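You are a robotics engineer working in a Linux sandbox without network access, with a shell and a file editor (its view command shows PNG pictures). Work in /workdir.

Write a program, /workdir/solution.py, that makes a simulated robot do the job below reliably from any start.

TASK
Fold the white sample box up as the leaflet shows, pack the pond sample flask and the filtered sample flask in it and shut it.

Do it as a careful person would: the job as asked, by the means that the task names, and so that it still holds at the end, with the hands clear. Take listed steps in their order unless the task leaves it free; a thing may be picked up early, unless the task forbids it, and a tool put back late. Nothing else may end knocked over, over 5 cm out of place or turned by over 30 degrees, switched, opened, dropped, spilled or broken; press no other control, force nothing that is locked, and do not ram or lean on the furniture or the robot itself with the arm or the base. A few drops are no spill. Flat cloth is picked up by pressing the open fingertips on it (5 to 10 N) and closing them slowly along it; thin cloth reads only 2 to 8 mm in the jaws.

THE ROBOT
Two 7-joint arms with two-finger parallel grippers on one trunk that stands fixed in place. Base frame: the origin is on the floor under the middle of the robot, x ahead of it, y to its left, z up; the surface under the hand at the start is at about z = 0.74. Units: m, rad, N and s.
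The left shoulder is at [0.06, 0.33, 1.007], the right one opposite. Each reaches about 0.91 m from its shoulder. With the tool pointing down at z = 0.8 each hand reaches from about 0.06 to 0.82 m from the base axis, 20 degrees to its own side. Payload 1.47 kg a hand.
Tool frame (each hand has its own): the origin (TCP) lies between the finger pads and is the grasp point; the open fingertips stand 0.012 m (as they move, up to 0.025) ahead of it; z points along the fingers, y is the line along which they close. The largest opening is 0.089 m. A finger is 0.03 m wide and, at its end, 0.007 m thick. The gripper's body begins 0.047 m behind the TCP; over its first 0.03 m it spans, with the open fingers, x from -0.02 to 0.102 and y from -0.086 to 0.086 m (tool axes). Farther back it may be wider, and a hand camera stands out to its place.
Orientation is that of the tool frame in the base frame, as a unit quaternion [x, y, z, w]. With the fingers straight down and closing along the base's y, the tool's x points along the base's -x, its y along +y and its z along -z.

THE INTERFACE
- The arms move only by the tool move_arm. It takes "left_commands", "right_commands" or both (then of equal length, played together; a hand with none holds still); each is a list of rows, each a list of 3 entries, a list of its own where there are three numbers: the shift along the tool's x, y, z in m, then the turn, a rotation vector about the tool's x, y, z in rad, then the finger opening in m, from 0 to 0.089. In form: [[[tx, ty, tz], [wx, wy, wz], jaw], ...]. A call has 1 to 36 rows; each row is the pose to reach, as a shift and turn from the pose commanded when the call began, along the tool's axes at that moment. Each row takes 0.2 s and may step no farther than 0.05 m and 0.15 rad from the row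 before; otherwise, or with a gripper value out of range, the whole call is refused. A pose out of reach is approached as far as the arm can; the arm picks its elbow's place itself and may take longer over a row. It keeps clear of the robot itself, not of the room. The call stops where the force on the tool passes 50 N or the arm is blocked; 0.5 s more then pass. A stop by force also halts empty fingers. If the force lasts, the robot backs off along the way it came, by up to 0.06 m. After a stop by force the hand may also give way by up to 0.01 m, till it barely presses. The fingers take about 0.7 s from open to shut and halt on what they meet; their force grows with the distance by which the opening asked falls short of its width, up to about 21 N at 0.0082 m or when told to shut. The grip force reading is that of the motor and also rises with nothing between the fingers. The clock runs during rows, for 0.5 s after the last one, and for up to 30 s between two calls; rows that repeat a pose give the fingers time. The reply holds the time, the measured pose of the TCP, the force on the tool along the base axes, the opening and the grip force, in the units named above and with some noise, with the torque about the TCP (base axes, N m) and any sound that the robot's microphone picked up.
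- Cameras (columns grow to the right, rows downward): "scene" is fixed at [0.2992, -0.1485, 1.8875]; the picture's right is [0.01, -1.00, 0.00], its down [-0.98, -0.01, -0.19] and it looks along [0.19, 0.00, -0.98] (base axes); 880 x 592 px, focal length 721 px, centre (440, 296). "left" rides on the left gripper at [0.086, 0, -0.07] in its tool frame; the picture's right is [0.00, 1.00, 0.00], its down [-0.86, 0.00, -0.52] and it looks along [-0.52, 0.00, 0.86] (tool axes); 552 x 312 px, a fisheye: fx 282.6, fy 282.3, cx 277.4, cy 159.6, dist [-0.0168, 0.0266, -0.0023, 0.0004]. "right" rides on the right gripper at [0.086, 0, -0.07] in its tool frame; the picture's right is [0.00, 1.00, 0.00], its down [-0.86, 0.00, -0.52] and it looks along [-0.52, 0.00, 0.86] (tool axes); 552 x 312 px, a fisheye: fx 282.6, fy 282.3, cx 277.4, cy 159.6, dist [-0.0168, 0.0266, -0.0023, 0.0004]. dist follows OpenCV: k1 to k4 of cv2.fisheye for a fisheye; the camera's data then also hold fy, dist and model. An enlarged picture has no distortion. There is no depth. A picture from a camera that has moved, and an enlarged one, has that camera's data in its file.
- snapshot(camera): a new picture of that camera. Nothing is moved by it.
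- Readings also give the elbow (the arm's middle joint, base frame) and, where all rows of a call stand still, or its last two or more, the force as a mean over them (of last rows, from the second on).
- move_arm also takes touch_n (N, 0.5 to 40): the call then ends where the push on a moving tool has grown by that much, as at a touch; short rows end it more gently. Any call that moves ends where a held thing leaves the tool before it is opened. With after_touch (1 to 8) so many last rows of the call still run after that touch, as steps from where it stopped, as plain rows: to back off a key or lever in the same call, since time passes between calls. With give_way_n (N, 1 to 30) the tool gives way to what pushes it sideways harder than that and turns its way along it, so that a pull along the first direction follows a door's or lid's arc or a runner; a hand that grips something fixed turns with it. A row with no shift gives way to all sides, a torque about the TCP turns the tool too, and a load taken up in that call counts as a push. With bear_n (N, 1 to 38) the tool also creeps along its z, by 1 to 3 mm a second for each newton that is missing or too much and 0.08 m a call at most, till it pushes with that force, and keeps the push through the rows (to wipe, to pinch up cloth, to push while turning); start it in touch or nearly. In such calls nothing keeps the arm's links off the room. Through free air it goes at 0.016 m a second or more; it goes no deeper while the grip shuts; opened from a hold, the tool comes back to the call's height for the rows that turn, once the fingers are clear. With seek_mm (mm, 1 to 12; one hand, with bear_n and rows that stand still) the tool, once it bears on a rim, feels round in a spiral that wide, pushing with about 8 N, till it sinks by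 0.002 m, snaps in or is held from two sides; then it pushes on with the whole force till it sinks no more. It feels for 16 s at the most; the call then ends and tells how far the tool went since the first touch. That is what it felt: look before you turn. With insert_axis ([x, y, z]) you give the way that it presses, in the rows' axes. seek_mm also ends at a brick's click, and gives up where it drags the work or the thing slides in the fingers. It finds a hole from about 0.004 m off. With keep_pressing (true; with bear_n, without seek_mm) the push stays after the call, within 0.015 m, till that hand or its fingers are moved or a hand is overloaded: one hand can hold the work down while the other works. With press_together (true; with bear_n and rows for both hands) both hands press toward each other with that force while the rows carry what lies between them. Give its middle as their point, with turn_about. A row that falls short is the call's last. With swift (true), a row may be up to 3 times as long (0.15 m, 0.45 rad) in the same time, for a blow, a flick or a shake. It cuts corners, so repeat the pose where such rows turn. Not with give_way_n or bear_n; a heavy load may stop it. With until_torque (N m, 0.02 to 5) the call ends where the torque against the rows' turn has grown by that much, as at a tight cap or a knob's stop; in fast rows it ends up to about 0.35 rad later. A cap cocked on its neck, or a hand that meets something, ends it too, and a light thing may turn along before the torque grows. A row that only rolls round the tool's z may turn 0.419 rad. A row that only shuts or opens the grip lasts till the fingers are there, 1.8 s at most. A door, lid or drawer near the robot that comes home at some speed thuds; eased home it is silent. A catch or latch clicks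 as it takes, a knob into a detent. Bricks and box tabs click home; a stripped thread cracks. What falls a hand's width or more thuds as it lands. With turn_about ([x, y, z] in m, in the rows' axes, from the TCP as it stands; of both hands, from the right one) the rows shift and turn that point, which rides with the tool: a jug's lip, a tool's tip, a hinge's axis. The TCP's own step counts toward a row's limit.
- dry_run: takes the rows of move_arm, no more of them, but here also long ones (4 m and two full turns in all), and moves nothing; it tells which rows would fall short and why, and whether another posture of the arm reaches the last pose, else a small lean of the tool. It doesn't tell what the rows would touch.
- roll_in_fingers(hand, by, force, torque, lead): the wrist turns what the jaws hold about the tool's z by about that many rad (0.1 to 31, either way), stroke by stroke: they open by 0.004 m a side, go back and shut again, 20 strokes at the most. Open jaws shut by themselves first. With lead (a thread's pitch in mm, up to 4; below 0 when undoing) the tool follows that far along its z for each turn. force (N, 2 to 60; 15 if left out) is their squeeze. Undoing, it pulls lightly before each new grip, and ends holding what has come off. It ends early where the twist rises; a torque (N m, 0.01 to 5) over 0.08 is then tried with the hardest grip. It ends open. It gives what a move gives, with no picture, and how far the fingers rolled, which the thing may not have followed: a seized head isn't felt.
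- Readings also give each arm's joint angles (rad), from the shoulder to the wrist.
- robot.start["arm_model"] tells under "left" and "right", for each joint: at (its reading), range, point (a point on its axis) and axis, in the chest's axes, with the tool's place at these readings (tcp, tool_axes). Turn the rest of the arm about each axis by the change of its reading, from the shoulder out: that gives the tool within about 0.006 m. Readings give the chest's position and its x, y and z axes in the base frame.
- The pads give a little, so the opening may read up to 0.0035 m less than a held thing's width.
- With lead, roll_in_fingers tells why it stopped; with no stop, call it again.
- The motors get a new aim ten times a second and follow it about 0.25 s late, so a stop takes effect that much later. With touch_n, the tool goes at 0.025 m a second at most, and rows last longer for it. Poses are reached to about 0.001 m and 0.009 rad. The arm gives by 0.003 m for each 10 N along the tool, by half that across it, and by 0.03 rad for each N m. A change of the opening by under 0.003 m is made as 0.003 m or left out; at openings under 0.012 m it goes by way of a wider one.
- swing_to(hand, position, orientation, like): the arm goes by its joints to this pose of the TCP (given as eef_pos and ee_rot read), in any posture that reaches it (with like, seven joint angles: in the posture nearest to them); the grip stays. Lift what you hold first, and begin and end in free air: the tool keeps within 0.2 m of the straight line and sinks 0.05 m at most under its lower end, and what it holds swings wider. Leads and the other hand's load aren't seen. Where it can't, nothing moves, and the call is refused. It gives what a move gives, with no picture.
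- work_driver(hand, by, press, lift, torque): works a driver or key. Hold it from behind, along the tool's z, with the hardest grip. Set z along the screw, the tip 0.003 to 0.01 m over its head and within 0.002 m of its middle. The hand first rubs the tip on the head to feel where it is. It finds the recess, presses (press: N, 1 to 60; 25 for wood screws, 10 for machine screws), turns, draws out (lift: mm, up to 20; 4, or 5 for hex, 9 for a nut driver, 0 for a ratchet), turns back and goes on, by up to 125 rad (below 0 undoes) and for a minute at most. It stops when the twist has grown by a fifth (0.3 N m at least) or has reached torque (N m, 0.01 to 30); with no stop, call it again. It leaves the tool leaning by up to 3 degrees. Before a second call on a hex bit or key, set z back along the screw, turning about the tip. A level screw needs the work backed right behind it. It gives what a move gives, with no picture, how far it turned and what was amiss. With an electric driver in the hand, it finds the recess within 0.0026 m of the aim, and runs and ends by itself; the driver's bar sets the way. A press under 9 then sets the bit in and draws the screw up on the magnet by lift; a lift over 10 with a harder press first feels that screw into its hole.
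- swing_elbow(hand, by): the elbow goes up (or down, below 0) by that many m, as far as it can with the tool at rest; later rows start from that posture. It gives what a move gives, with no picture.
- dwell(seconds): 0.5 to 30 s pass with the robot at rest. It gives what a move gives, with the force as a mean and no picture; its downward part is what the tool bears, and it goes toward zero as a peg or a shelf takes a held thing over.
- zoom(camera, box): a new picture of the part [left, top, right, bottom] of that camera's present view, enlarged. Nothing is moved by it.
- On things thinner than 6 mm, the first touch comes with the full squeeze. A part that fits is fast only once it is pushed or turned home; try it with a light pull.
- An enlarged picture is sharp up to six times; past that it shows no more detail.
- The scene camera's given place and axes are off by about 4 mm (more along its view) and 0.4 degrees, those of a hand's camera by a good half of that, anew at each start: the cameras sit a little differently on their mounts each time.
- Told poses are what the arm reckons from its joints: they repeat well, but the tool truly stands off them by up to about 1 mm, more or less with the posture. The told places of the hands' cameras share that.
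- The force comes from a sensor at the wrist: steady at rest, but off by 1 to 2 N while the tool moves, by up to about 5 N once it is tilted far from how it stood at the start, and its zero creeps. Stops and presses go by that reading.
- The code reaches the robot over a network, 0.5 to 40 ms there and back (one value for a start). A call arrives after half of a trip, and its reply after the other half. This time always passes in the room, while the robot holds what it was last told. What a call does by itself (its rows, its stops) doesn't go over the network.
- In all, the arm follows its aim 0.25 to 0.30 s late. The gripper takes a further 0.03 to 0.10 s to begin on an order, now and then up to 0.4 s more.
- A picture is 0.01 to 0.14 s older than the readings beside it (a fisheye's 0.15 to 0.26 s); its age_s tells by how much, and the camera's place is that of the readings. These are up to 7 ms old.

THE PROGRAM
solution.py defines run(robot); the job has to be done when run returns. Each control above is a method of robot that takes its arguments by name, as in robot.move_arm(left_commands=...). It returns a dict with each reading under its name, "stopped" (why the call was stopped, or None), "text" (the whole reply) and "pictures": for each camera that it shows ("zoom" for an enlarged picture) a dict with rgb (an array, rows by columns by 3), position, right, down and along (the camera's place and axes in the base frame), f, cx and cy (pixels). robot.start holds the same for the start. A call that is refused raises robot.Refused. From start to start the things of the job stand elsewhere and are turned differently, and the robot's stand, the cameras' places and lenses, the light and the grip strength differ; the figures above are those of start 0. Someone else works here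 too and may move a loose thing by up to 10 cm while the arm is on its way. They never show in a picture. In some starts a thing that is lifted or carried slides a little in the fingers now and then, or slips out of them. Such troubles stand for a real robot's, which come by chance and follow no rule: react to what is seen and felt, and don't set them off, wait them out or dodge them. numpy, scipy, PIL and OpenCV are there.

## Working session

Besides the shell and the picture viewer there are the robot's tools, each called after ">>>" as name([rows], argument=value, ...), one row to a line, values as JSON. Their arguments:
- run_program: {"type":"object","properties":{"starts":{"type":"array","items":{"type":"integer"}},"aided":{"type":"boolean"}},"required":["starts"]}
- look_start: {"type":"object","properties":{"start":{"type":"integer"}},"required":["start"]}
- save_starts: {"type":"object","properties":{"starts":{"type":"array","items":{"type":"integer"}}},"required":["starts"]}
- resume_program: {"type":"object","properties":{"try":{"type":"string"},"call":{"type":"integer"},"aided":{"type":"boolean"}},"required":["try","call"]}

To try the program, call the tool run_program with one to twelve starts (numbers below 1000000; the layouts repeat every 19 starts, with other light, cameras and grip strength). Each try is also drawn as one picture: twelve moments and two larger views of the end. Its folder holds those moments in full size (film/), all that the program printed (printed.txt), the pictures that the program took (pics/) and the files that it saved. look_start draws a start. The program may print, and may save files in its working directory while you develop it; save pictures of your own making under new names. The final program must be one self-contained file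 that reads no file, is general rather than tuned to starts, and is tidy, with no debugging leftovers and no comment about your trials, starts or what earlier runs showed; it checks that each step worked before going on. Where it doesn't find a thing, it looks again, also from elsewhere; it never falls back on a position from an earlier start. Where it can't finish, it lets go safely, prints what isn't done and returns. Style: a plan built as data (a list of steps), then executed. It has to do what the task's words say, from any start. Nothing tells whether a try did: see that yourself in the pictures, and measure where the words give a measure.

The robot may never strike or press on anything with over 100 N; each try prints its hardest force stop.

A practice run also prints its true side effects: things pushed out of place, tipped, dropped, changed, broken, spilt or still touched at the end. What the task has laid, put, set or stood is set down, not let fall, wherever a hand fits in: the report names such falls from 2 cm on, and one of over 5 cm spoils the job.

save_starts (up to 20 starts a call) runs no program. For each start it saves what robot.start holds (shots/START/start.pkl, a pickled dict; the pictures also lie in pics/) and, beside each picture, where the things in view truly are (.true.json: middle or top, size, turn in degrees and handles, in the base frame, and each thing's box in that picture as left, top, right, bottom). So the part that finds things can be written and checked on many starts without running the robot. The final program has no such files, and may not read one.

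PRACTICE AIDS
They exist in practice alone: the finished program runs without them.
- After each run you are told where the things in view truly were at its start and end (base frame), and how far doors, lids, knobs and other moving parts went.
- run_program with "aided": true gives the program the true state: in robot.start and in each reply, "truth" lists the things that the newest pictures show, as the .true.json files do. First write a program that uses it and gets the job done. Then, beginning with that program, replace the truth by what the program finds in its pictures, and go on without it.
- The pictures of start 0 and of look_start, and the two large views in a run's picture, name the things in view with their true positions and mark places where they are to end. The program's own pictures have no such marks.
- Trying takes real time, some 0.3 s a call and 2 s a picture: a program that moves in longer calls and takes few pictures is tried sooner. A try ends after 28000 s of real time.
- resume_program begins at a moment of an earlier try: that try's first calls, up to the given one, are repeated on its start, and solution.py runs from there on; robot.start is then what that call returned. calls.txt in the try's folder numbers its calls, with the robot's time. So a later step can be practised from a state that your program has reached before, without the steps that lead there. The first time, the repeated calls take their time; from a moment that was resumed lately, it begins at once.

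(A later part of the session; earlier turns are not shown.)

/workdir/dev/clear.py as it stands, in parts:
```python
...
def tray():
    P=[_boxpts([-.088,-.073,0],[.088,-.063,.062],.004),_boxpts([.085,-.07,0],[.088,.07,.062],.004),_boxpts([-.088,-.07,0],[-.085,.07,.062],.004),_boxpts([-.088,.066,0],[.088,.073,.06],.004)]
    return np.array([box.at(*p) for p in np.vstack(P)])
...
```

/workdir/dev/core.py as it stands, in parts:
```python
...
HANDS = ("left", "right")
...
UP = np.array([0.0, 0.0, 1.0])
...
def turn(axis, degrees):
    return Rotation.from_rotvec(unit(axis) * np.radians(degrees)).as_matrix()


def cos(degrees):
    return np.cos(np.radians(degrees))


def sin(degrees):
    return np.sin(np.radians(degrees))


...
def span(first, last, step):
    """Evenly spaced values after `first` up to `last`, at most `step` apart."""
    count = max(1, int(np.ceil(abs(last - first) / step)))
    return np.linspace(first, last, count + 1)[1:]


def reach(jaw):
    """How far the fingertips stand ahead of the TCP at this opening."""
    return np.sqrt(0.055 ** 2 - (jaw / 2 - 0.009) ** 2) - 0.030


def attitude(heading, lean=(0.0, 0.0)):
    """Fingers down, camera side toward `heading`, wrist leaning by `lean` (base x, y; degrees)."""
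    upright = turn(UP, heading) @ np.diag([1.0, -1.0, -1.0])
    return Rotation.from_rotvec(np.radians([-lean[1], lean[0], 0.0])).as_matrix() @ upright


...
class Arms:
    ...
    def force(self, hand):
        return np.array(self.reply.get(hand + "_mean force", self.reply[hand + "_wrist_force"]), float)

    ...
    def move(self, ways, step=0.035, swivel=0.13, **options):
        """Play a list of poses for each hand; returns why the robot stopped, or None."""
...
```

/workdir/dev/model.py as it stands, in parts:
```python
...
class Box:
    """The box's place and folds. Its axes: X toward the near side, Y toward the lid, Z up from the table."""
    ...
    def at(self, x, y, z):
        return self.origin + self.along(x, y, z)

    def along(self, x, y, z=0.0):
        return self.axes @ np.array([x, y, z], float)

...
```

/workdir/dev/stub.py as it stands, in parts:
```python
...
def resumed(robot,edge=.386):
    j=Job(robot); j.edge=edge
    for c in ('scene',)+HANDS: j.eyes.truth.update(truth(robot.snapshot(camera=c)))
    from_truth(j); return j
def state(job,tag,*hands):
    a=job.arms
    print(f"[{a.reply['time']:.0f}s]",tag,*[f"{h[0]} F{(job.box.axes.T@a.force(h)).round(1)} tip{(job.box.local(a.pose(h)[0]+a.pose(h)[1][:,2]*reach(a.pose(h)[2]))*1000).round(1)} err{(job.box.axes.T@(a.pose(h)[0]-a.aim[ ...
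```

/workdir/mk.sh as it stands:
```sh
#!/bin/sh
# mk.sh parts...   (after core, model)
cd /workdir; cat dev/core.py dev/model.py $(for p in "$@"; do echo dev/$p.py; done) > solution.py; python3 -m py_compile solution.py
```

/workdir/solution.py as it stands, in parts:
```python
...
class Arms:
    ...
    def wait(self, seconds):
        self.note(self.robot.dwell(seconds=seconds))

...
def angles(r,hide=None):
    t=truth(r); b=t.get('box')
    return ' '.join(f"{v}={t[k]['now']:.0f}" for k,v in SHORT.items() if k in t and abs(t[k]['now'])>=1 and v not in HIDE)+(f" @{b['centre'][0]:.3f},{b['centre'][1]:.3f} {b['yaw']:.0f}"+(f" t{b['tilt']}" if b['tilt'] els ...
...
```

>>> resume_program(try="045_start8", call=166, aided=true)

```text
start 8: the program ran to its end; ended at 288 s after 3 calls; force stops 1, the hardest at 50 N; side effects: sample box inner is still touched; sample box right back ear is still touched; picture: runs/046_start8/film.png
truly, at the start (base frame, m): white sample box middle [0.537, 0.027, 0.741], turned -168.0 degrees; pond sample flask middle [0.729, 0.17, 0.749], turned -31.0 degrees; white sample box inside top [0.537, 0.025, 0.743], turned -168.0 degrees; filtered sample flask middle [0.769, 0.263, 0.749], turned 21.0 degrees; white sample box inner wall middle [0.503, 0.19, 0.741], turned to -0.0 degrees (shut 90.0, open 0.0); white sample box wall top middle [0.51, 0.158, 0.741], turned to -0.0 degrees (shut 90.0, open 0.0); white sample box right front ear middle [0.403, 0.099, 0.741], turned to -0.0 degrees (shut 90.0, open 0.0); white sample box right back ear middle [0.443, -0.092, 0.741], turned to 0.0 degrees (shut 90.0, open 0.0); white sample box front wall middle [0.516, 0.126, 0.741], turned to -0.0 degrees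 (shut 90.0, open 0.0); white sample box right side middle [0.423, 0.003, 0.741], turned to -0.0 degrees (shut 90.0, open 0.0); white sample box right lid wing middle [0.475, -0.191, 0.741], turned to 0.0 degrees (shut 90.0, open 0.0); white sample box back wall middle [0.557, -0.072, 0.741], turned to -0.0 degrees (shut 90.0, open 0.0); white sample box left front ear middle [0.631, 0.146, 0.741], turned to -0.0 degrees (shut 90.0, open 0.0); white sample box lid middle [0.577, -0.166, 0.741], turned to -0.0 degrees (shut 90.0, open 0.0); white sample box lid flap middle [0.595, -0.256, 0.741], turned to -0.0 degrees (shut 90.0, open 0.0); white sample box left side middle [0.65, 0.05, 0.741], turned to -0.0 degrees (shut 90.0, open 0.0)
truly, at the end (base frame, m): white sample box middle [0.506, -0.168, 0.742], turned 180.0 degrees; pond sample flask middle [0.729, 0.17, 0.749], turned -31.0 degrees; white sample box inside top [0.506, -0.17, 0.743], turned 180.0 degrees; filtered sample flask middle [0.769, 0.263, 0.749], turned 21.0 degrees; white sample box inner wall middle [0.506, -0.001, 0.741], turned to 0.3 degrees (shut 90.0, open 0.0); white sample box right back ear middle [0.436, -0.258, 0.773], turned to 42.7 degrees (shut 90.0, open 0.0); white sample box wall top middle [0.506, -0.034, 0.742], turned to 0.5 degrees (shut 90.0, open 0.0); white sample box front wall middle [0.506, -0.067, 0.742], turned to -1.1 degrees (shut 90.0, open 0.0); white sample box back wall middle [0.506, -0.269, 0.741], turned to 0.3 degrees (shut 90.0, open 0.0); white sample box right side middle [0.416, -0.168, 0.771], turned to 83.8 degrees (shut 90.0, open 0.0); white sample box left front ear middle [0.568, -0.098, 0.776], turned to 86.8 degrees (shut 90.0, open 0.0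); white sample box right front ear middle [0.445, -0.098, 0.775], turned to 86.4 degrees (shut 90.0, open 0.0); white sample box right lid wing middle [0.402, -0.368, 0.742], turned to 0.2 degrees (shut 90.0, open 0.0); white sample box lid middle [0.506, -0.365, 0.742], turned to -0.0 degrees (shut 90.0, open 0.0); white sample box left back ear middle [0.598, -0.266, 0.77], turned to -1.1 degrees (shut 90.0, open 0.0); white sample box left side middle [0.597, -0.168, 0.771], turned to 80.3 degrees (shut 90.0, open 0.0)
truly, parts that move: white sample box inner wall turns from 90 (shut) to 0 (open) degrees: -0 at the start, -0 to 0.3 on the way, 0.3 at the end; white sample box wall top turns from 90 (shut) to 0 (open) degrees: -0 at the start, -0 to 0.5 on the way, 0.5 at the end; white sample box right front ear turns from 90 (shut) to 0 (open) degrees: -0 at the start, -20.2 to 146.6 on the way, 86.4 at the end; white sample box right back ear turns from 90 (shut) to 0 (open) degrees: 0 at the start, -20.1 to 42.7 on the way, 42.7 at the end; white sample box front wall turns from 90 (shut) to 0 (open) degrees: -0 at the start, -1.1 to 0.2 on the way, -1.1 at the end; white sample box right side turns from 90 (shut) to 0 (open) degrees: -0 at the start, -0.2 to 143.6 on the way, 83.8 at the end; white sample box right lid wing turns from 90 (shut) to 0 (open) degrees: 0 at the start, -0.1 to 0.2 on the way, 0.2 at the end; white sample box back wall turns from 90 (shut) to 0 (open) degrees: -0 at the start, -0.9 to 0.3 on the way, 0.3 at the end
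time: 287.5
left_eef_pos: [0.5088, 0.0028, 0.7624]
left_ee_rot: [0.711, 0.703, -0.002, 0.001]
left_wrist_force: [-0.9, -0.1, 3.3]
left_moment: [0.07, -0.02, 0.0]
left_finger_gap: 0.0694
left_grasp_force: 0.8
left_joint angles: [0.614, 0.571, 0.016, 1.885, -0.007, 0.686, 2.19]
left_elbow: [0.225, 0.2129, 1.2248]
right_eef_pos: [0.442, -0.2671, 0.8124]
right_ee_rot: [0.919, -0.395, 0.004, -0.001]
right_wrist_force: [0.9, 1.9, 1.0]
right_moment: [0.09, -0.08, -0.11]
right_finger_gap: 0.0039
right_grasp_force: 8.7
right_joint angles: [-0.11, 0.003, 0.274, 2.546, -0.009, 0.583, 0.983]
right_elbow: [0.113, -0.322, 1.3]
right joints allow a turn about the tool's z of: [1.92, -4.014]
chest position: [-0.0001, -0.0002, 1.0072]
chest axes: [[1.0, 0.0, 0.0], [0.0, 1.0, -0.0001], [0.0, 0.0001, 1.0]]
stops so far: 1, the hardest at 50 N
stopped in row 9 (left hand): the force on the tool passed its l
RS=84 LS=80 RFE=86 LFE=87 RBE=43 LBE=-1 FW=-1 @0.506,-0.168 180
```

```bash
cd /workdir && grep move_arm runs/044_start8/calls.txt | tail -16 | tr '\n' ';'; python3 - <<'E'
import pickle,numpy as np
from scipy.spatial.transform import Rotation as R
np.set_printoptions(precision=3,suppress=True)
m=pickle.load(open('/workdir/shots/8/start.pkl','rb'))['arm_model']['right']
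def fk(q):
    p=np.array(m['tcp']);A=np.array(m['tool_axes'])
    for i in range(6,-1,-1):
        r=R.from_rotvec(np.array(m['axis'][i])*(q[i]-m['at'][i])); p=m['point'][i]+r.apply(p-m['point'][i]); A=r.apply(A)
    return p,A
print(m['point'][0],fk([-0.096, 0.262, -0.119, 2.269, 0.66, 0.805, 0.866]))
E
cat > dev/t6.py <<'E'
def run(robot):
    j=resumed(robot,.386); arms=j.arms; box=j.box=Box([.506,-.166,.74],180); hand='right'; sign=end=1; slope=87
    state(j,'start',*HANDS)
    axis = box.along(sign * cos(slope), 0, sin(slope))
    foot = box.at(0.0865 * sign, 0.068 * end, 0.0015)
    upright = box.attitude((0, end * sign))
    way_round = np.sign(np.cross(box.along(0, end), box.along(-sign, 0))[2])
    def fork(angle, jaw, slack=0.0, height=0.044):
        tip = foot + axis * height + turn(axis, way_round * angle) @ box.along(0, 0.041 * end)
        return tip + UP * reach(jaw), turn(UP, way_round * (angle + slack)) @ upright, jaw
    arms.aim[hand]=fork(0,.008)
    A=span(0,146,7)
    for k in (0,6,8,10,12):
        arms.move({hand:[fork(a,.008,10) for a in A[k:k+(2 if k else 6)]]}); state(j,'','left'); print(arms.force('right'),arms.reply['right_finger_gap'],arms.reply['right_grasp_force'])
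E
./mk.sh job dbg stub t6
```

```text
324 603.0 s move_arm;327 604.8 s move_arm;332 607.4 s move_arm;334 610.0 s move_arm;336 612.0 s move_arm;338 616.2 s move_arm;341 623.5 s move_arm;343 624.5 s move_arm;345 626.5 s move_arm;347 628.4 s move_arm;349 631.8 s move_arm;351 634.2 s move_arm;353 637.0 s move_arm;356 649.3 s move_arm;358 650.3 s move_arm;360 651.5 s move_arm;[0.06, -0.33, 0.0] (array([ 0.5  , -0.352, -0.21 ]), array([[-0.014, -0.908, -0.42 ],
       [-1.   ,  0.021, -0.013],
       [ 0.021,  0.419, -0.908]]))
```

>>> resume_program(try="045_start8", call=165, aided=true)

```text
start 8: the program ran to its end; ended at 292 s after 8 calls; force stops 0; side effects: sample box inner is still touched; sample box right back ear is still touched; picture: runs/047_start8/film.png
truly, at the start (base frame, m): white sample box middle [0.537, 0.027, 0.741], turned -168.0 degrees; pond sample flask middle [0.729, 0.17, 0.749], turned -31.0 degrees; white sample box inside top [0.537, 0.025, 0.743], turned -168.0 degrees; filtered sample flask middle [0.769, 0.263, 0.749], turned 21.0 degrees; white sample box inner wall middle [0.503, 0.19, 0.741], turned to -0.0 degrees (shut 90.0, open 0.0); white sample box wall top middle [0.51, 0.158, 0.741], turned to -0.0 degrees (shut 90.0, open 0.0); white sample box right front ear middle [0.403, 0.099, 0.741], turned to -0.0 degrees (shut 90.0, open 0.0); white sample box right back ear middle [0.443, -0.092, 0.741], turned to 0.0 degrees (shut 90.0, open 0.0); white sample box front wall middle [0.516, 0.126, 0.741], turned to -0.0 degrees (shut 90.0, open 0.0); white sample box right side middle [0.423, 0.003, 0.741], turned to -0.0 degrees (shut 90.0, open 0.0); white sample box right lid wing middle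 [0.475, -0.191, 0.741], turned to 0.0 degrees (shut 90.0, open 0.0); white sample box back wall middle [0.557, -0.072, 0.741], turned to -0.0 degrees (shut 90.0, open 0.0); white sample box left front ear middle [0.631, 0.146, 0.741], turned to -0.0 degrees (shut 90.0, open 0.0); white sample box lid middle [0.577, -0.166, 0.741], turned to -0.0 degrees (shut 90.0, open 0.0); white sample box lid flap middle [0.595, -0.256, 0.741], turned to -0.0 degrees (shut 90.0, open 0.0); white sample box left side middle [0.65, 0.05, 0.741], turned to -0.0 degrees (shut 90.0, open 0.0)
truly, at the end (base frame, m): white sample box middle [0.507, -0.167, 0.742], turned 180.0 degrees; pond sample flask middle [0.729, 0.17, 0.749], turned -31.0 degrees; white sample box inside top [0.507, -0.169, 0.743], turned 180.0 degrees; filtered sample flask middle [0.769, 0.263, 0.749], turned 21.0 degrees; white sample box inner wall middle [0.507, -0.001, 0.741], turned to 0.4 degrees (shut 90.0, open 0.0); white sample box wall top middle [0.507, -0.033, 0.741], turned to 0.0 degrees (shut 90.0, open 0.0); white sample box right back ear middle [0.447, -0.231, 0.773], turned to 98.3 degrees (shut 90.0, open 0.0); white sample box front wall middle [0.507, -0.066, 0.742], turned to -0.4 degrees (shut 90.0, open 0.0); white sample box right side middle [0.418, -0.167, 0.771], turned to 86.5 degrees (shut 90.0, open 0.0); white sample box back wall middle [0.506, -0.268, 0.742], turned to -0.2 degrees (shut 90.0, open 0.0); white sample box right front ear middle [0.448, -0.097, 0.773], turned to 86.4 degrees (shut 90.0, open 0.0); white sample box left front ear middle [0.569, -0.097, 0.776], turned to 86.8 degrees (shut 90.0, open 0.0); white sample box left back ear middle [0.598, -0.265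, 0.771], turned to -1.1 degrees (shut 90.0, open 0.0); white sample box left side middle [0.598, -0.167, 0.771], turned to 80.3 degrees (shut 90.0, open 0.0); white sample box lid middle [0.506, -0.364, 0.742], turned to 0.1 degrees (shut 90.0, open 0.0); white sample box right lid wing middle [0.402, -0.368, 0.742], turned to 0.2 degrees (shut 90.0, open 0.0)
truly, parts that move: white sample box inner wall turns from 90 (shut) to 0 (open) degrees: -0 at the start, -0 to 0.4 on the way, 0.4 at the end; white sample box wall top turns from 90 (shut) to 0 (open) degrees: -0 at the start, -0 to 0.3 on the way, 0 at the end; white sample box right front ear turns from 90 (shut) to 0 (open) degrees: -0 at the start, -20.2 to 146.6 on the way, 86.4 at the end; white sample box right back ear turns from 90 (shut) to 0 (open) degrees: 0 at the start, -20.1 to 98.3 on the way, 98.3 at the end; white sample box front wall turns from 90 (shut) to 0 (open) degrees: -0 at the start, -0.9 to 0.2 on the way, -0.4 at the end; white sample box right side turns from 90 (shut) to 0 (open) degrees: -0 at the start, -0.2 to 143.6 on the way, 86.5 at the end; white sample box right lid wing turns from 90 (shut) to 0 (open) degrees: 0 at the start, -0.1 to 0.2 on the way, 0.2 at the end; white sample box back wall turns from 90 (shut) to 0 (open) degrees: -0 at the start, -0.9 to 0.1 on the way, -0.2 at the end
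[285s] start l F[ 4.8 -5.  19.7] tip[  -2.2 -170.     3.5] err[0. 0. 0.] lean[0.1 0.1] r F[0.5 0.4 0.7] tip[ 88.6 109.8  46.2] err[0. 0. 0.] lean[0.1 0.2]
[288s]  l F[ 3.9 -3.1 18.8] tip[  -2.3 -168.9    3.4] err[-0.1  1.   0. ] lean[0.  0.2]
[-0.3 -0.6  0.5] 0.0082 0.2
[289s]  l F[ 3.6 -2.8 18.6] tip[  -2.3 -168.9    3.4] err[-0.1  1.   0. ] lean[0.  0.2]
[-0.8 -0.7  0.6] 0.0082 0.5
[290s]  l F[ 3.9 -3.2 18.8] tip[  -2.3 -168.9    3.3] err[-0.1  1.  -0.1] lean[0.  0.2]
[-0.1 -0.9  0.5] 0.0082 0.5
[291s]  l F[ 3.7 -3.2 19.1] tip[  -2.3 -168.9    3.4] err[-0.1  1.   0. ] lean[0.  0.2]
[-0.4 -0.7  0.6] 0.0082 0.3
[292s]  l F[ 3.7 -2.8 18.5] tip[  -2.3 -168.9    3.4] err[-0.1  1.   0. ] lean[0.  0.2]
[-0.4 -0.9  0.4] 0.0082 0.3
```

```bash
cd /workdir && cat > dev/t6.py <<'E'
def run(robot):
    j=resumed(robot,.386); arms=j.arms; box=j.box=Box([.506,-.166,.74],180); hand='right'; sign=end=1; slope=87
    axis = box.along(sign * cos(slope), 0, sin(slope))
    foot = box.at(0.0865 * sign, 0.068 * end, 0.0015)
    upright = box.attitude((0, end * sign))
    way_round = np.sign(np.cross(box.along(0, end), box.along(-sign, 0))[2])
    def fork(angle, jaw, slack=0.0, height=0.044):
        tip = foot + axis * height + turn(axis, way_round * angle) @ box.along(0, 0.041 * end)
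        return tip + UP * reach(jaw), turn(UP, way_round * (angle + slack)) @ upright, jaw
    arms.aim[hand]=fork(0,.008)
    arms.move({hand:[fork(a,.008,10) for a in span(0,146,7)]}); state(j,'',*HANDS); print(arms.reply['text'][-500:])
    arms.wait(4); state(j,angles(robot.snapshot(camera='scene')),*HANDS)
E
./mk.sh job dbg stub t6; cp solution.py /tmp/s.py; python3 - <<'E'
import pickle
L=pickle.load(open('/workdir/runs/043_start8/log.pkl','rb'))
print([(p['tag'],p['box'][0].round(4).tolist(),round(p['box'][1],1)) for p in L[-6::2]])
E
```

```text
[('fold_wing[-1]', [0.497, -0.044, 0.74], np.float64(179.8)), ('hover', [0.497, -0.044, 0.74], np.float64(179.8)), ('again', [0.504, -0.035, 0.74], np.float64(178.8))]
```

>>> resume_program(try="045_start8", call=165, aided=true)

```text
start 8: the program ran to its end; ended at 292 s after 6 calls; force stops 1, the hardest at 50 N; side effects: sample box inner is still touched; sample box right back ear is still touched; picture: runs/048_start8/film.png
truly, at the start (base frame, m): white sample box middle [0.537, 0.027, 0.741], turned -168.0 degrees; pond sample flask middle [0.729, 0.17, 0.749], turned -31.0 degrees; white sample box inside top [0.537, 0.025, 0.743], turned -168.0 degrees; filtered sample flask middle [0.769, 0.263, 0.749], turned 21.0 degrees; white sample box inner wall middle [0.503, 0.19, 0.741], turned to -0.0 degrees (shut 90.0, open 0.0); white sample box wall top middle [0.51, 0.158, 0.741], turned to -0.0 degrees (shut 90.0, open 0.0); white sample box right front ear middle [0.403, 0.099, 0.741], turned to -0.0 degrees (shut 90.0, open 0.0); white sample box right back ear middle [0.443, -0.092, 0.741], turned to 0.0 degrees (shut 90.0, open 0.0); white sample box front wall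 middle [0.516, 0.126, 0.741], turned to -0.0 degrees (shut 90.0, open 0.0); white sample box right side middle [0.423, 0.003, 0.741], turned to -0.0 degrees (shut 90.0, open 0.0); white sample box right lid wing middle [0.475, -0.191, 0.741], turned to 0.0 degrees (shut 90.0, open 0.0); white sample box back wall middle [0.557, -0.072, 0.741], turned to -0.0 degrees (shut 90.0, open 0.0); white sample box left front ear middle [0.631, 0.146, 0.741], turned to -0.0 degrees (shut 90.0, open 0.0); white sample box lid middle [0.577, -0.166, 0.741], turned to -0.0 degrees (shut 90.0, open 0.0); white sample box lid flap middle [0.595, -0.256, 0.741], turned to -0.0 degrees (shut 90.0, open 0.0); white sample box left side middle [0.65, 0.05, 0.741], turned to -0.0 degrees (shut 90.0, open 0.0)
truly, at the end (base frame, m): white sample box middle [0.505, -0.169, 0.741], turned -180.0 degrees; pond sample flask middle [0.729, 0.17, 0.749], turned -31.0 degrees; white sample box inside top [0.505, -0.171, 0.743], turned -180.0 degrees; filtered sample flask middle [0.769, 0.263, 0.749], turned 21.0 degrees; white sample box inner wall middle [0.505, -0.002, 0.741], turned to 0.0 degrees (shut 90.0, open 0.0); white sample box right back ear middle [0.439, -0.256, 0.773], turned to 51.2 degrees (shut 90.0, open 0.0); white sample box wall top middle [0.505, -0.035, 0.741], turned to -0.0 degrees (shut 90.0, open 0.0); white sample box front wall middle [0.505, -0.068, 0.741], turned to -0.0 degrees (shut 90.0, open 0.0); white sample box back wall middle [0.506, -0.27, 0.741], turned to 0.0 degrees (shut 90.0, open 0.0); white sample box right side middle [0.416, -0.169, 0.771], turned to 84.3 degrees (shut 90.0, open 0.0); white sample box left front ear middle [0.568, -0.099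, 0.776], turned to 86.8 degrees (shut 90.0, open 0.0); white sample box right front ear middle [0.445, -0.099, 0.774], turned to 86.4 degrees (shut 90.0, open 0.0); white sample box right lid wing middle [0.402, -0.37, 0.742], turned to 0.2 degrees (shut 90.0, open 0.0); white sample box lid middle [0.506, -0.366, 0.741], turned to -0.0 degrees (shut 90.0, open 0.0); white sample box left back ear middle [0.598, -0.266, 0.77], turned to -1.1 degrees (shut 90.0, open 0.0); white sample box left side middle [0.597, -0.169, 0.771], turned to 80.3 degrees (shut 90.0, open 0.0)
truly, parts that move: white sample box inner wall turns from 90 (shut) to 0 (open) degrees: -0 at the start, -0 to 0.1 on the way, 0 at the end; white sample box wall top turns from 90 (shut) to 0 (open) degrees: -0 at the start, -0 to -0 on the way, -0 at the end; white sample box right front ear turns from 90 (shut) to 0 (open) degrees: -0 at the start, -0 to 86.4 on the way, 86.4 at the end; white sample box right back ear turns from 90 (shut) to 0 (open) degrees: 0 at the start, -1.6 to 51.2 on the way, 51.2 at the end; white sample box front wall turns from 90 (shut) to 0 (open) degrees: -0 at the start, -0 to 0.2 on the way, -0 at the end; white sample box right side turns from 90 (shut) to 0 (open) degrees: -0 at the start, -0 to 85.8 on the way, 84.3 at the end; white sample box right lid wing turns from 90 (shut) to 0 (open) degrees: 0 at the start, 0 to 0.2 on the way, 0.2 at the end; white sample box back wall turns from 90 (shut) to 0 (open) degrees: -0 at the start, -0.6 to -0 on the way, 0 at the end
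   stop: stopped in row 10 (left hand): the force on the tool passed its limit at 50 N (the readings are from after the stop); the commanded pose is now the me [[-0.106, 0.021, 0.278, 2.525, -0.019, 0.59, 0.852]]
[288s]  l F[ 1.  -0.1  2.2] tip[  -2.5 -168.9    3.8] err[-0.3  1.   1.1] lean[0.1 0.2] r F[-0.4 -0.4  0.5] tip[59.2 97.4 48.4] err[0. 0. 0.] lean[-0.4  0.3]

right_grasp_force: 8.7
right_joint angles: [-0.106, 0.021, 0.278, 2.525, -0.019, 0.59, 0.852]
right_elbow: [0.118, -0.3222, 1.299]
right joints allow a turn about the tool's z of: [2.094, -3.84]
chest position: [-0.0001, -0.0002, 1.0072]
chest axes: [[1.0, 0.0, 0.0], [0.0, 1.0, 0.0], [0.0, 0.0, 1.0]]
stops so far: 1, the hardest at 50 N
stopped in row 10 (left hand): the force on the tool passed its limit at 50 N (the readings are from after the stop); the commanded pose is now the measured one
[292s] RS=84 LS=80 RFE=86 LFE=87 RBE=51 LBE=-1 @0.505,-0.169 -180 l F[ 1.  -0.4  3.1] tip[  -2.6 -168.9    3.9] err[-0.4  1.   1.2] lean[0.  0.2] r F[-1.2  0.6  2.4] tip[59.3 97.4 48.2] err[ 0.1  0.  -0.2] lean[-0.4  0.3]
```

```bash
cd /workdir && python3 - <<'E'
s=open('dev/t6.py').read()
a=s.index("    arms.move({hand:[fork(a")
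s=s[:a]+'''    A=span(0,146,7)
    for h in (.044,):
        arms.move({hand:[fork(a,.008,10,h) for a in A[:7]]}); state(j,'',*HANDS); print(arms.reply['right_finger_gap'],arms.reply['right_grasp_force'],arms.reply['left_joint angles'])
        for k in range(3):
            arms.wait(.5); state(j,'','left'); print(arms.reply['right_finger_gap'],arms.reply['right_grasp_force'])
        arms.move({hand:[fork(a,.008,10,h) for a in A[7:]]}); state(j,'',*HANDS); print(arms.reply['right_finger_gap'],arms.reply['right_grasp_force'],arms.reply['left_joint angles'])
'''
open('dev/t6.py','w').write(s)
E
./mk.sh job dbg stub t6
```

```text
(no output)
```

>>> resume_program(try="045_start8", call=165, aided=true)

```text
start 8: the program ran to its end; ended at 295 s after 8 calls; force stops 1, the hardest at 50 N; side effects: sample box inner is still touched; sample box right back ear is still touched; sample box right side is still touched; picture: runs/049_start8/film.png
truly, at the start (base frame, m): white sample box middle [0.537, 0.027, 0.741], turned -168.0 degrees; pond sample flask middle [0.729, 0.17, 0.749], turned -31.0 degrees; white sample box inside top [0.537, 0.025, 0.743], turned -168.0 degrees; filtered sample flask middle [0.769, 0.263, 0.749], turned 21.0 degrees; white sample box inner wall middle [0.503, 0.19, 0.741], turned to -0.0 degrees (shut 90.0, open 0.0); white sample box wall top middle [0.51, 0.158, 0.741], turned to -0.0 degrees (shut 90.0, open 0.0); white sample box right front ear middle [0.403, 0.099, 0.741], turned to -0.0 degrees (shut 90.0, open 0.0); white sample box right back ear middle [0.443, -0.092, 0.741], turned to 0.0 degrees (shut 90.0, open 0.0); white sample box front wall middle [0.516, 0.126, 0.741], turned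 to -0.0 degrees (shut 90.0, open 0.0); white sample box right side middle [0.423, 0.003, 0.741], turned to -0.0 degrees (shut 90.0, open 0.0); white sample box right lid wing middle [0.475, -0.191, 0.741], turned to 0.0 degrees (shut 90.0, open 0.0); white sample box back wall middle [0.557, -0.072, 0.741], turned to -0.0 degrees (shut 90.0, open 0.0); white sample box left front ear middle [0.631, 0.146, 0.741], turned to -0.0 degrees (shut 90.0, open 0.0); white sample box lid middle [0.577, -0.166, 0.741], turned to -0.0 degrees (shut 90.0, open 0.0); white sample box lid flap middle [0.595, -0.256, 0.741], turned to -0.0 degrees (shut 90.0, open 0.0); white sample box left side middle [0.65, 0.05, 0.741], turned to -0.0 degrees (shut 90.0, open 0.0)
truly, at the end (base frame, m): white sample box middle [0.508, -0.168, 0.742], turned -178.0 degrees; pond sample flask middle [0.729, 0.17, 0.749], turned -31.0 degrees; white sample box inside top [0.508, -0.17, 0.743], turned -178.0 degrees; filtered sample flask middle [0.769, 0.263, 0.749], turned 21.0 degrees; white sample box inner wall middle [0.503, -0.002, 0.741], turned to 0.1 degrees (shut 90.0, open 0.0); white sample box right back ear middle [0.435, -0.212, 0.771], turned to 153.9 degrees (shut 90.0, open 0.0); white sample box wall top middle [0.504, -0.034, 0.741], turned to 0.2 degrees (shut 90.0, open 0.0); white sample box right side middle [0.421, -0.171, 0.771], turned to 88.1 degrees (shut 90.0, open 0.0); white sample box front wall middle [0.505, -0.067, 0.742], turned to -0.3 degrees (shut 90.0, open 0.0); white sample box right front ear middle [0.448, -0.1, 0.772], turned to 86.4 degrees (shut 90.0, open 0.0); white sample box left front ear middle [0.568, -0.097, 0.776], turned to 86.8 degrees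 (shut 90.0, open 0.0); white sample box back wall middle [0.511, -0.27, 0.742], turned to 0.0 degrees (shut 90.0, open 0.0); white sample box left side middle [0.6, -0.166, 0.771], turned to 80.3 degrees (shut 90.0, open 0.0); white sample box left back ear middle [0.603, -0.263, 0.77], turned to -1.1 degrees (shut 90.0, open 0.0); white sample box right lid wing middle [0.41, -0.372, 0.742], turned to 0.2 degrees (shut 90.0, open 0.0); white sample box lid middle [0.514, -0.366, 0.742], turned to 0.0 degrees (shut 90.0, open 0.0)
truly, parts that move: white sample box inner wall turns from 90 (shut) to 0 (open) degrees: -0 at the start, -0 to 0.1 on the way, 0.1 at the end; white sample box wall top turns from 90 (shut) to 0 (open) degrees: -0 at the start, -0 to 0.2 on the way, 0.2 at the end; white sample box right front ear turns from 90 (shut) to 0 (open) degrees: -0 at the start, -0 to 86.4 on the way, 86.4 at the end; white sample box right back ear turns from 90 (shut) to 0 (open) degrees: 0 at the start, -1.6 to 153.9 on the way, 153.9 at the end; white sample box front wall turns from 90 (shut) to 0 (open) degrees: -0 at the start, -0.3 to 0.2 on the way, -0.3 at the end; white sample box right side turns from 90 (shut) to 0 (open) degrees: -0 at the start, -0 to 88.1 on the way, 88.1 at the end; white sample box right lid wing turns from 90 (shut) to 0 (open) degrees: 0 at the start, 0 to 0.2 on the way, 0.2 at the end; white sample box back wall turns from 90 (shut) to 0 (open) degrees: -0 at the start, -0.6 to -0 on the way, 0 at the end
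   stop: stopped in row 9 (left hand): the force on the tool passed its limit at 50 N (the readings are from after the stop); the commanded pose is now the mea [[-0.106, 0.021, 0.278, 2.525, -0.019, 0.59, 0.853]]
[288s]  l F[1.1 0.1 2.5] tip[  -2.3 -169.1    3.8] err[-0.1  0.8  1.1] lean[0.1 0.2] r F[-0.4 -0.5  0.5] tip[59.1 97.2 48.5] err[0. 0. 0.] lean[-0.4  0.3]
0.0035 8.6 [0.614, 0.569, 0.016, 1.888, -0.007, 0.684, 2.192]
[289s]  l F[ 1.1 -0.3  3.2] tip[  -2.3 -169.1    3.8] err[-0.1  0.8  1.1] lean[0.  0.2]
0.0035 8.4
[290s]  l F[ 1.  -0.3  3.2] tip[  -2.3 -169.1    3.8] err[-0.1  0.8  1.1] lean[0.  0.2]
0.0035 8.6
[291s]  l F[ 1.  -0.3  3.2] tip[  -2.3 -169.1    3.8] err[-0.1  0.8  1.1] lean[0.  0.2]
0.0035 8.4
[295s]  l F[ 0.3 -1.9  4.5] tip[  -3.3 -170.4    3.8] err[-1.1 -0.5  1.1] lean[0.  0.2] r F[1.  3.2 0.7] tip[66.3 35.3 45.9] err[ 0.4  1.1 -1. ] lean[0.  0.4]
0.0031 8.4 [0.614, 0.569, 0.012, 1.888, -0.009, 0.682, 2.194]
```

```bash
cd /workdir
cat > dev/sheet.py <<'E'
import sys,pickle,cv2,numpy as np
L=pickle.load(open(sys.argv[1],'rb')); sc=float(sys.argv[2]); cols=int(sys.argv[3])
idx=[int(a) for a in sys.argv[4:]]
if not idx: print(' '.join(f"{i}:{p['tag']}" for i,p in enumerate(L) if p['hand']=='left')); sys.exit()
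ims=[]
for i in idx:
    im=cv2.resize(L[i]['rgb'],None,fx=sc,fy=sc,interpolation=cv2.INTER_AREA); cv2.putText(im,f"{i} {L[i]['tag']}",(3,12),0,.4,(0,255,255),1); ims.append(im)
while len(ims)%cols: ims.append(0*im)
cv2.imwrite('/tmp/m.png',np.vstack([np.hstack(ims[i:i+cols]) for i in range(0,len(ims),cols)])[...,::-1])
E
python3 dev/sheet.py runs/045_start2/log.pkl 1 1
```

```text
0:survey 2:calib 4:calib 6:calib 8:calib 10:calib 12:look 14:hover 16:square 18:hover 20:square 22:hover 24:square 26:hover 28:mid 30:fold_side[-1] 32:hover 34:mid 36:fold_side[1] 38:hover 40:fold_ears[-1] 42:hover 44:fold_ears[1] 46:hover 48:mid 50:fold_front[] 52:hover 54:mid 56:fold_flap[] 58:hover 60:mid 62:fold_wing[1] 64:hover 66:mid 68:fold_wing[-1] 70:hover 72:lid 74:raise_lid[] 76:flask 77:over flask 78:pack['pond flask', 0.029] 80:flask 81:over flask 82:pack['filtered flask', -0.029] 84:hover 86:shut[]
```

```bash
cd /workdir && python3 dev/sheet.py runs/045_start2/log.pkl 0.8 4 0 1 4 5 6 7 36 37 40 41 44 45 28 29 48 49 74 75 82 83 86 87 76 77
```

```text
(no output)
```

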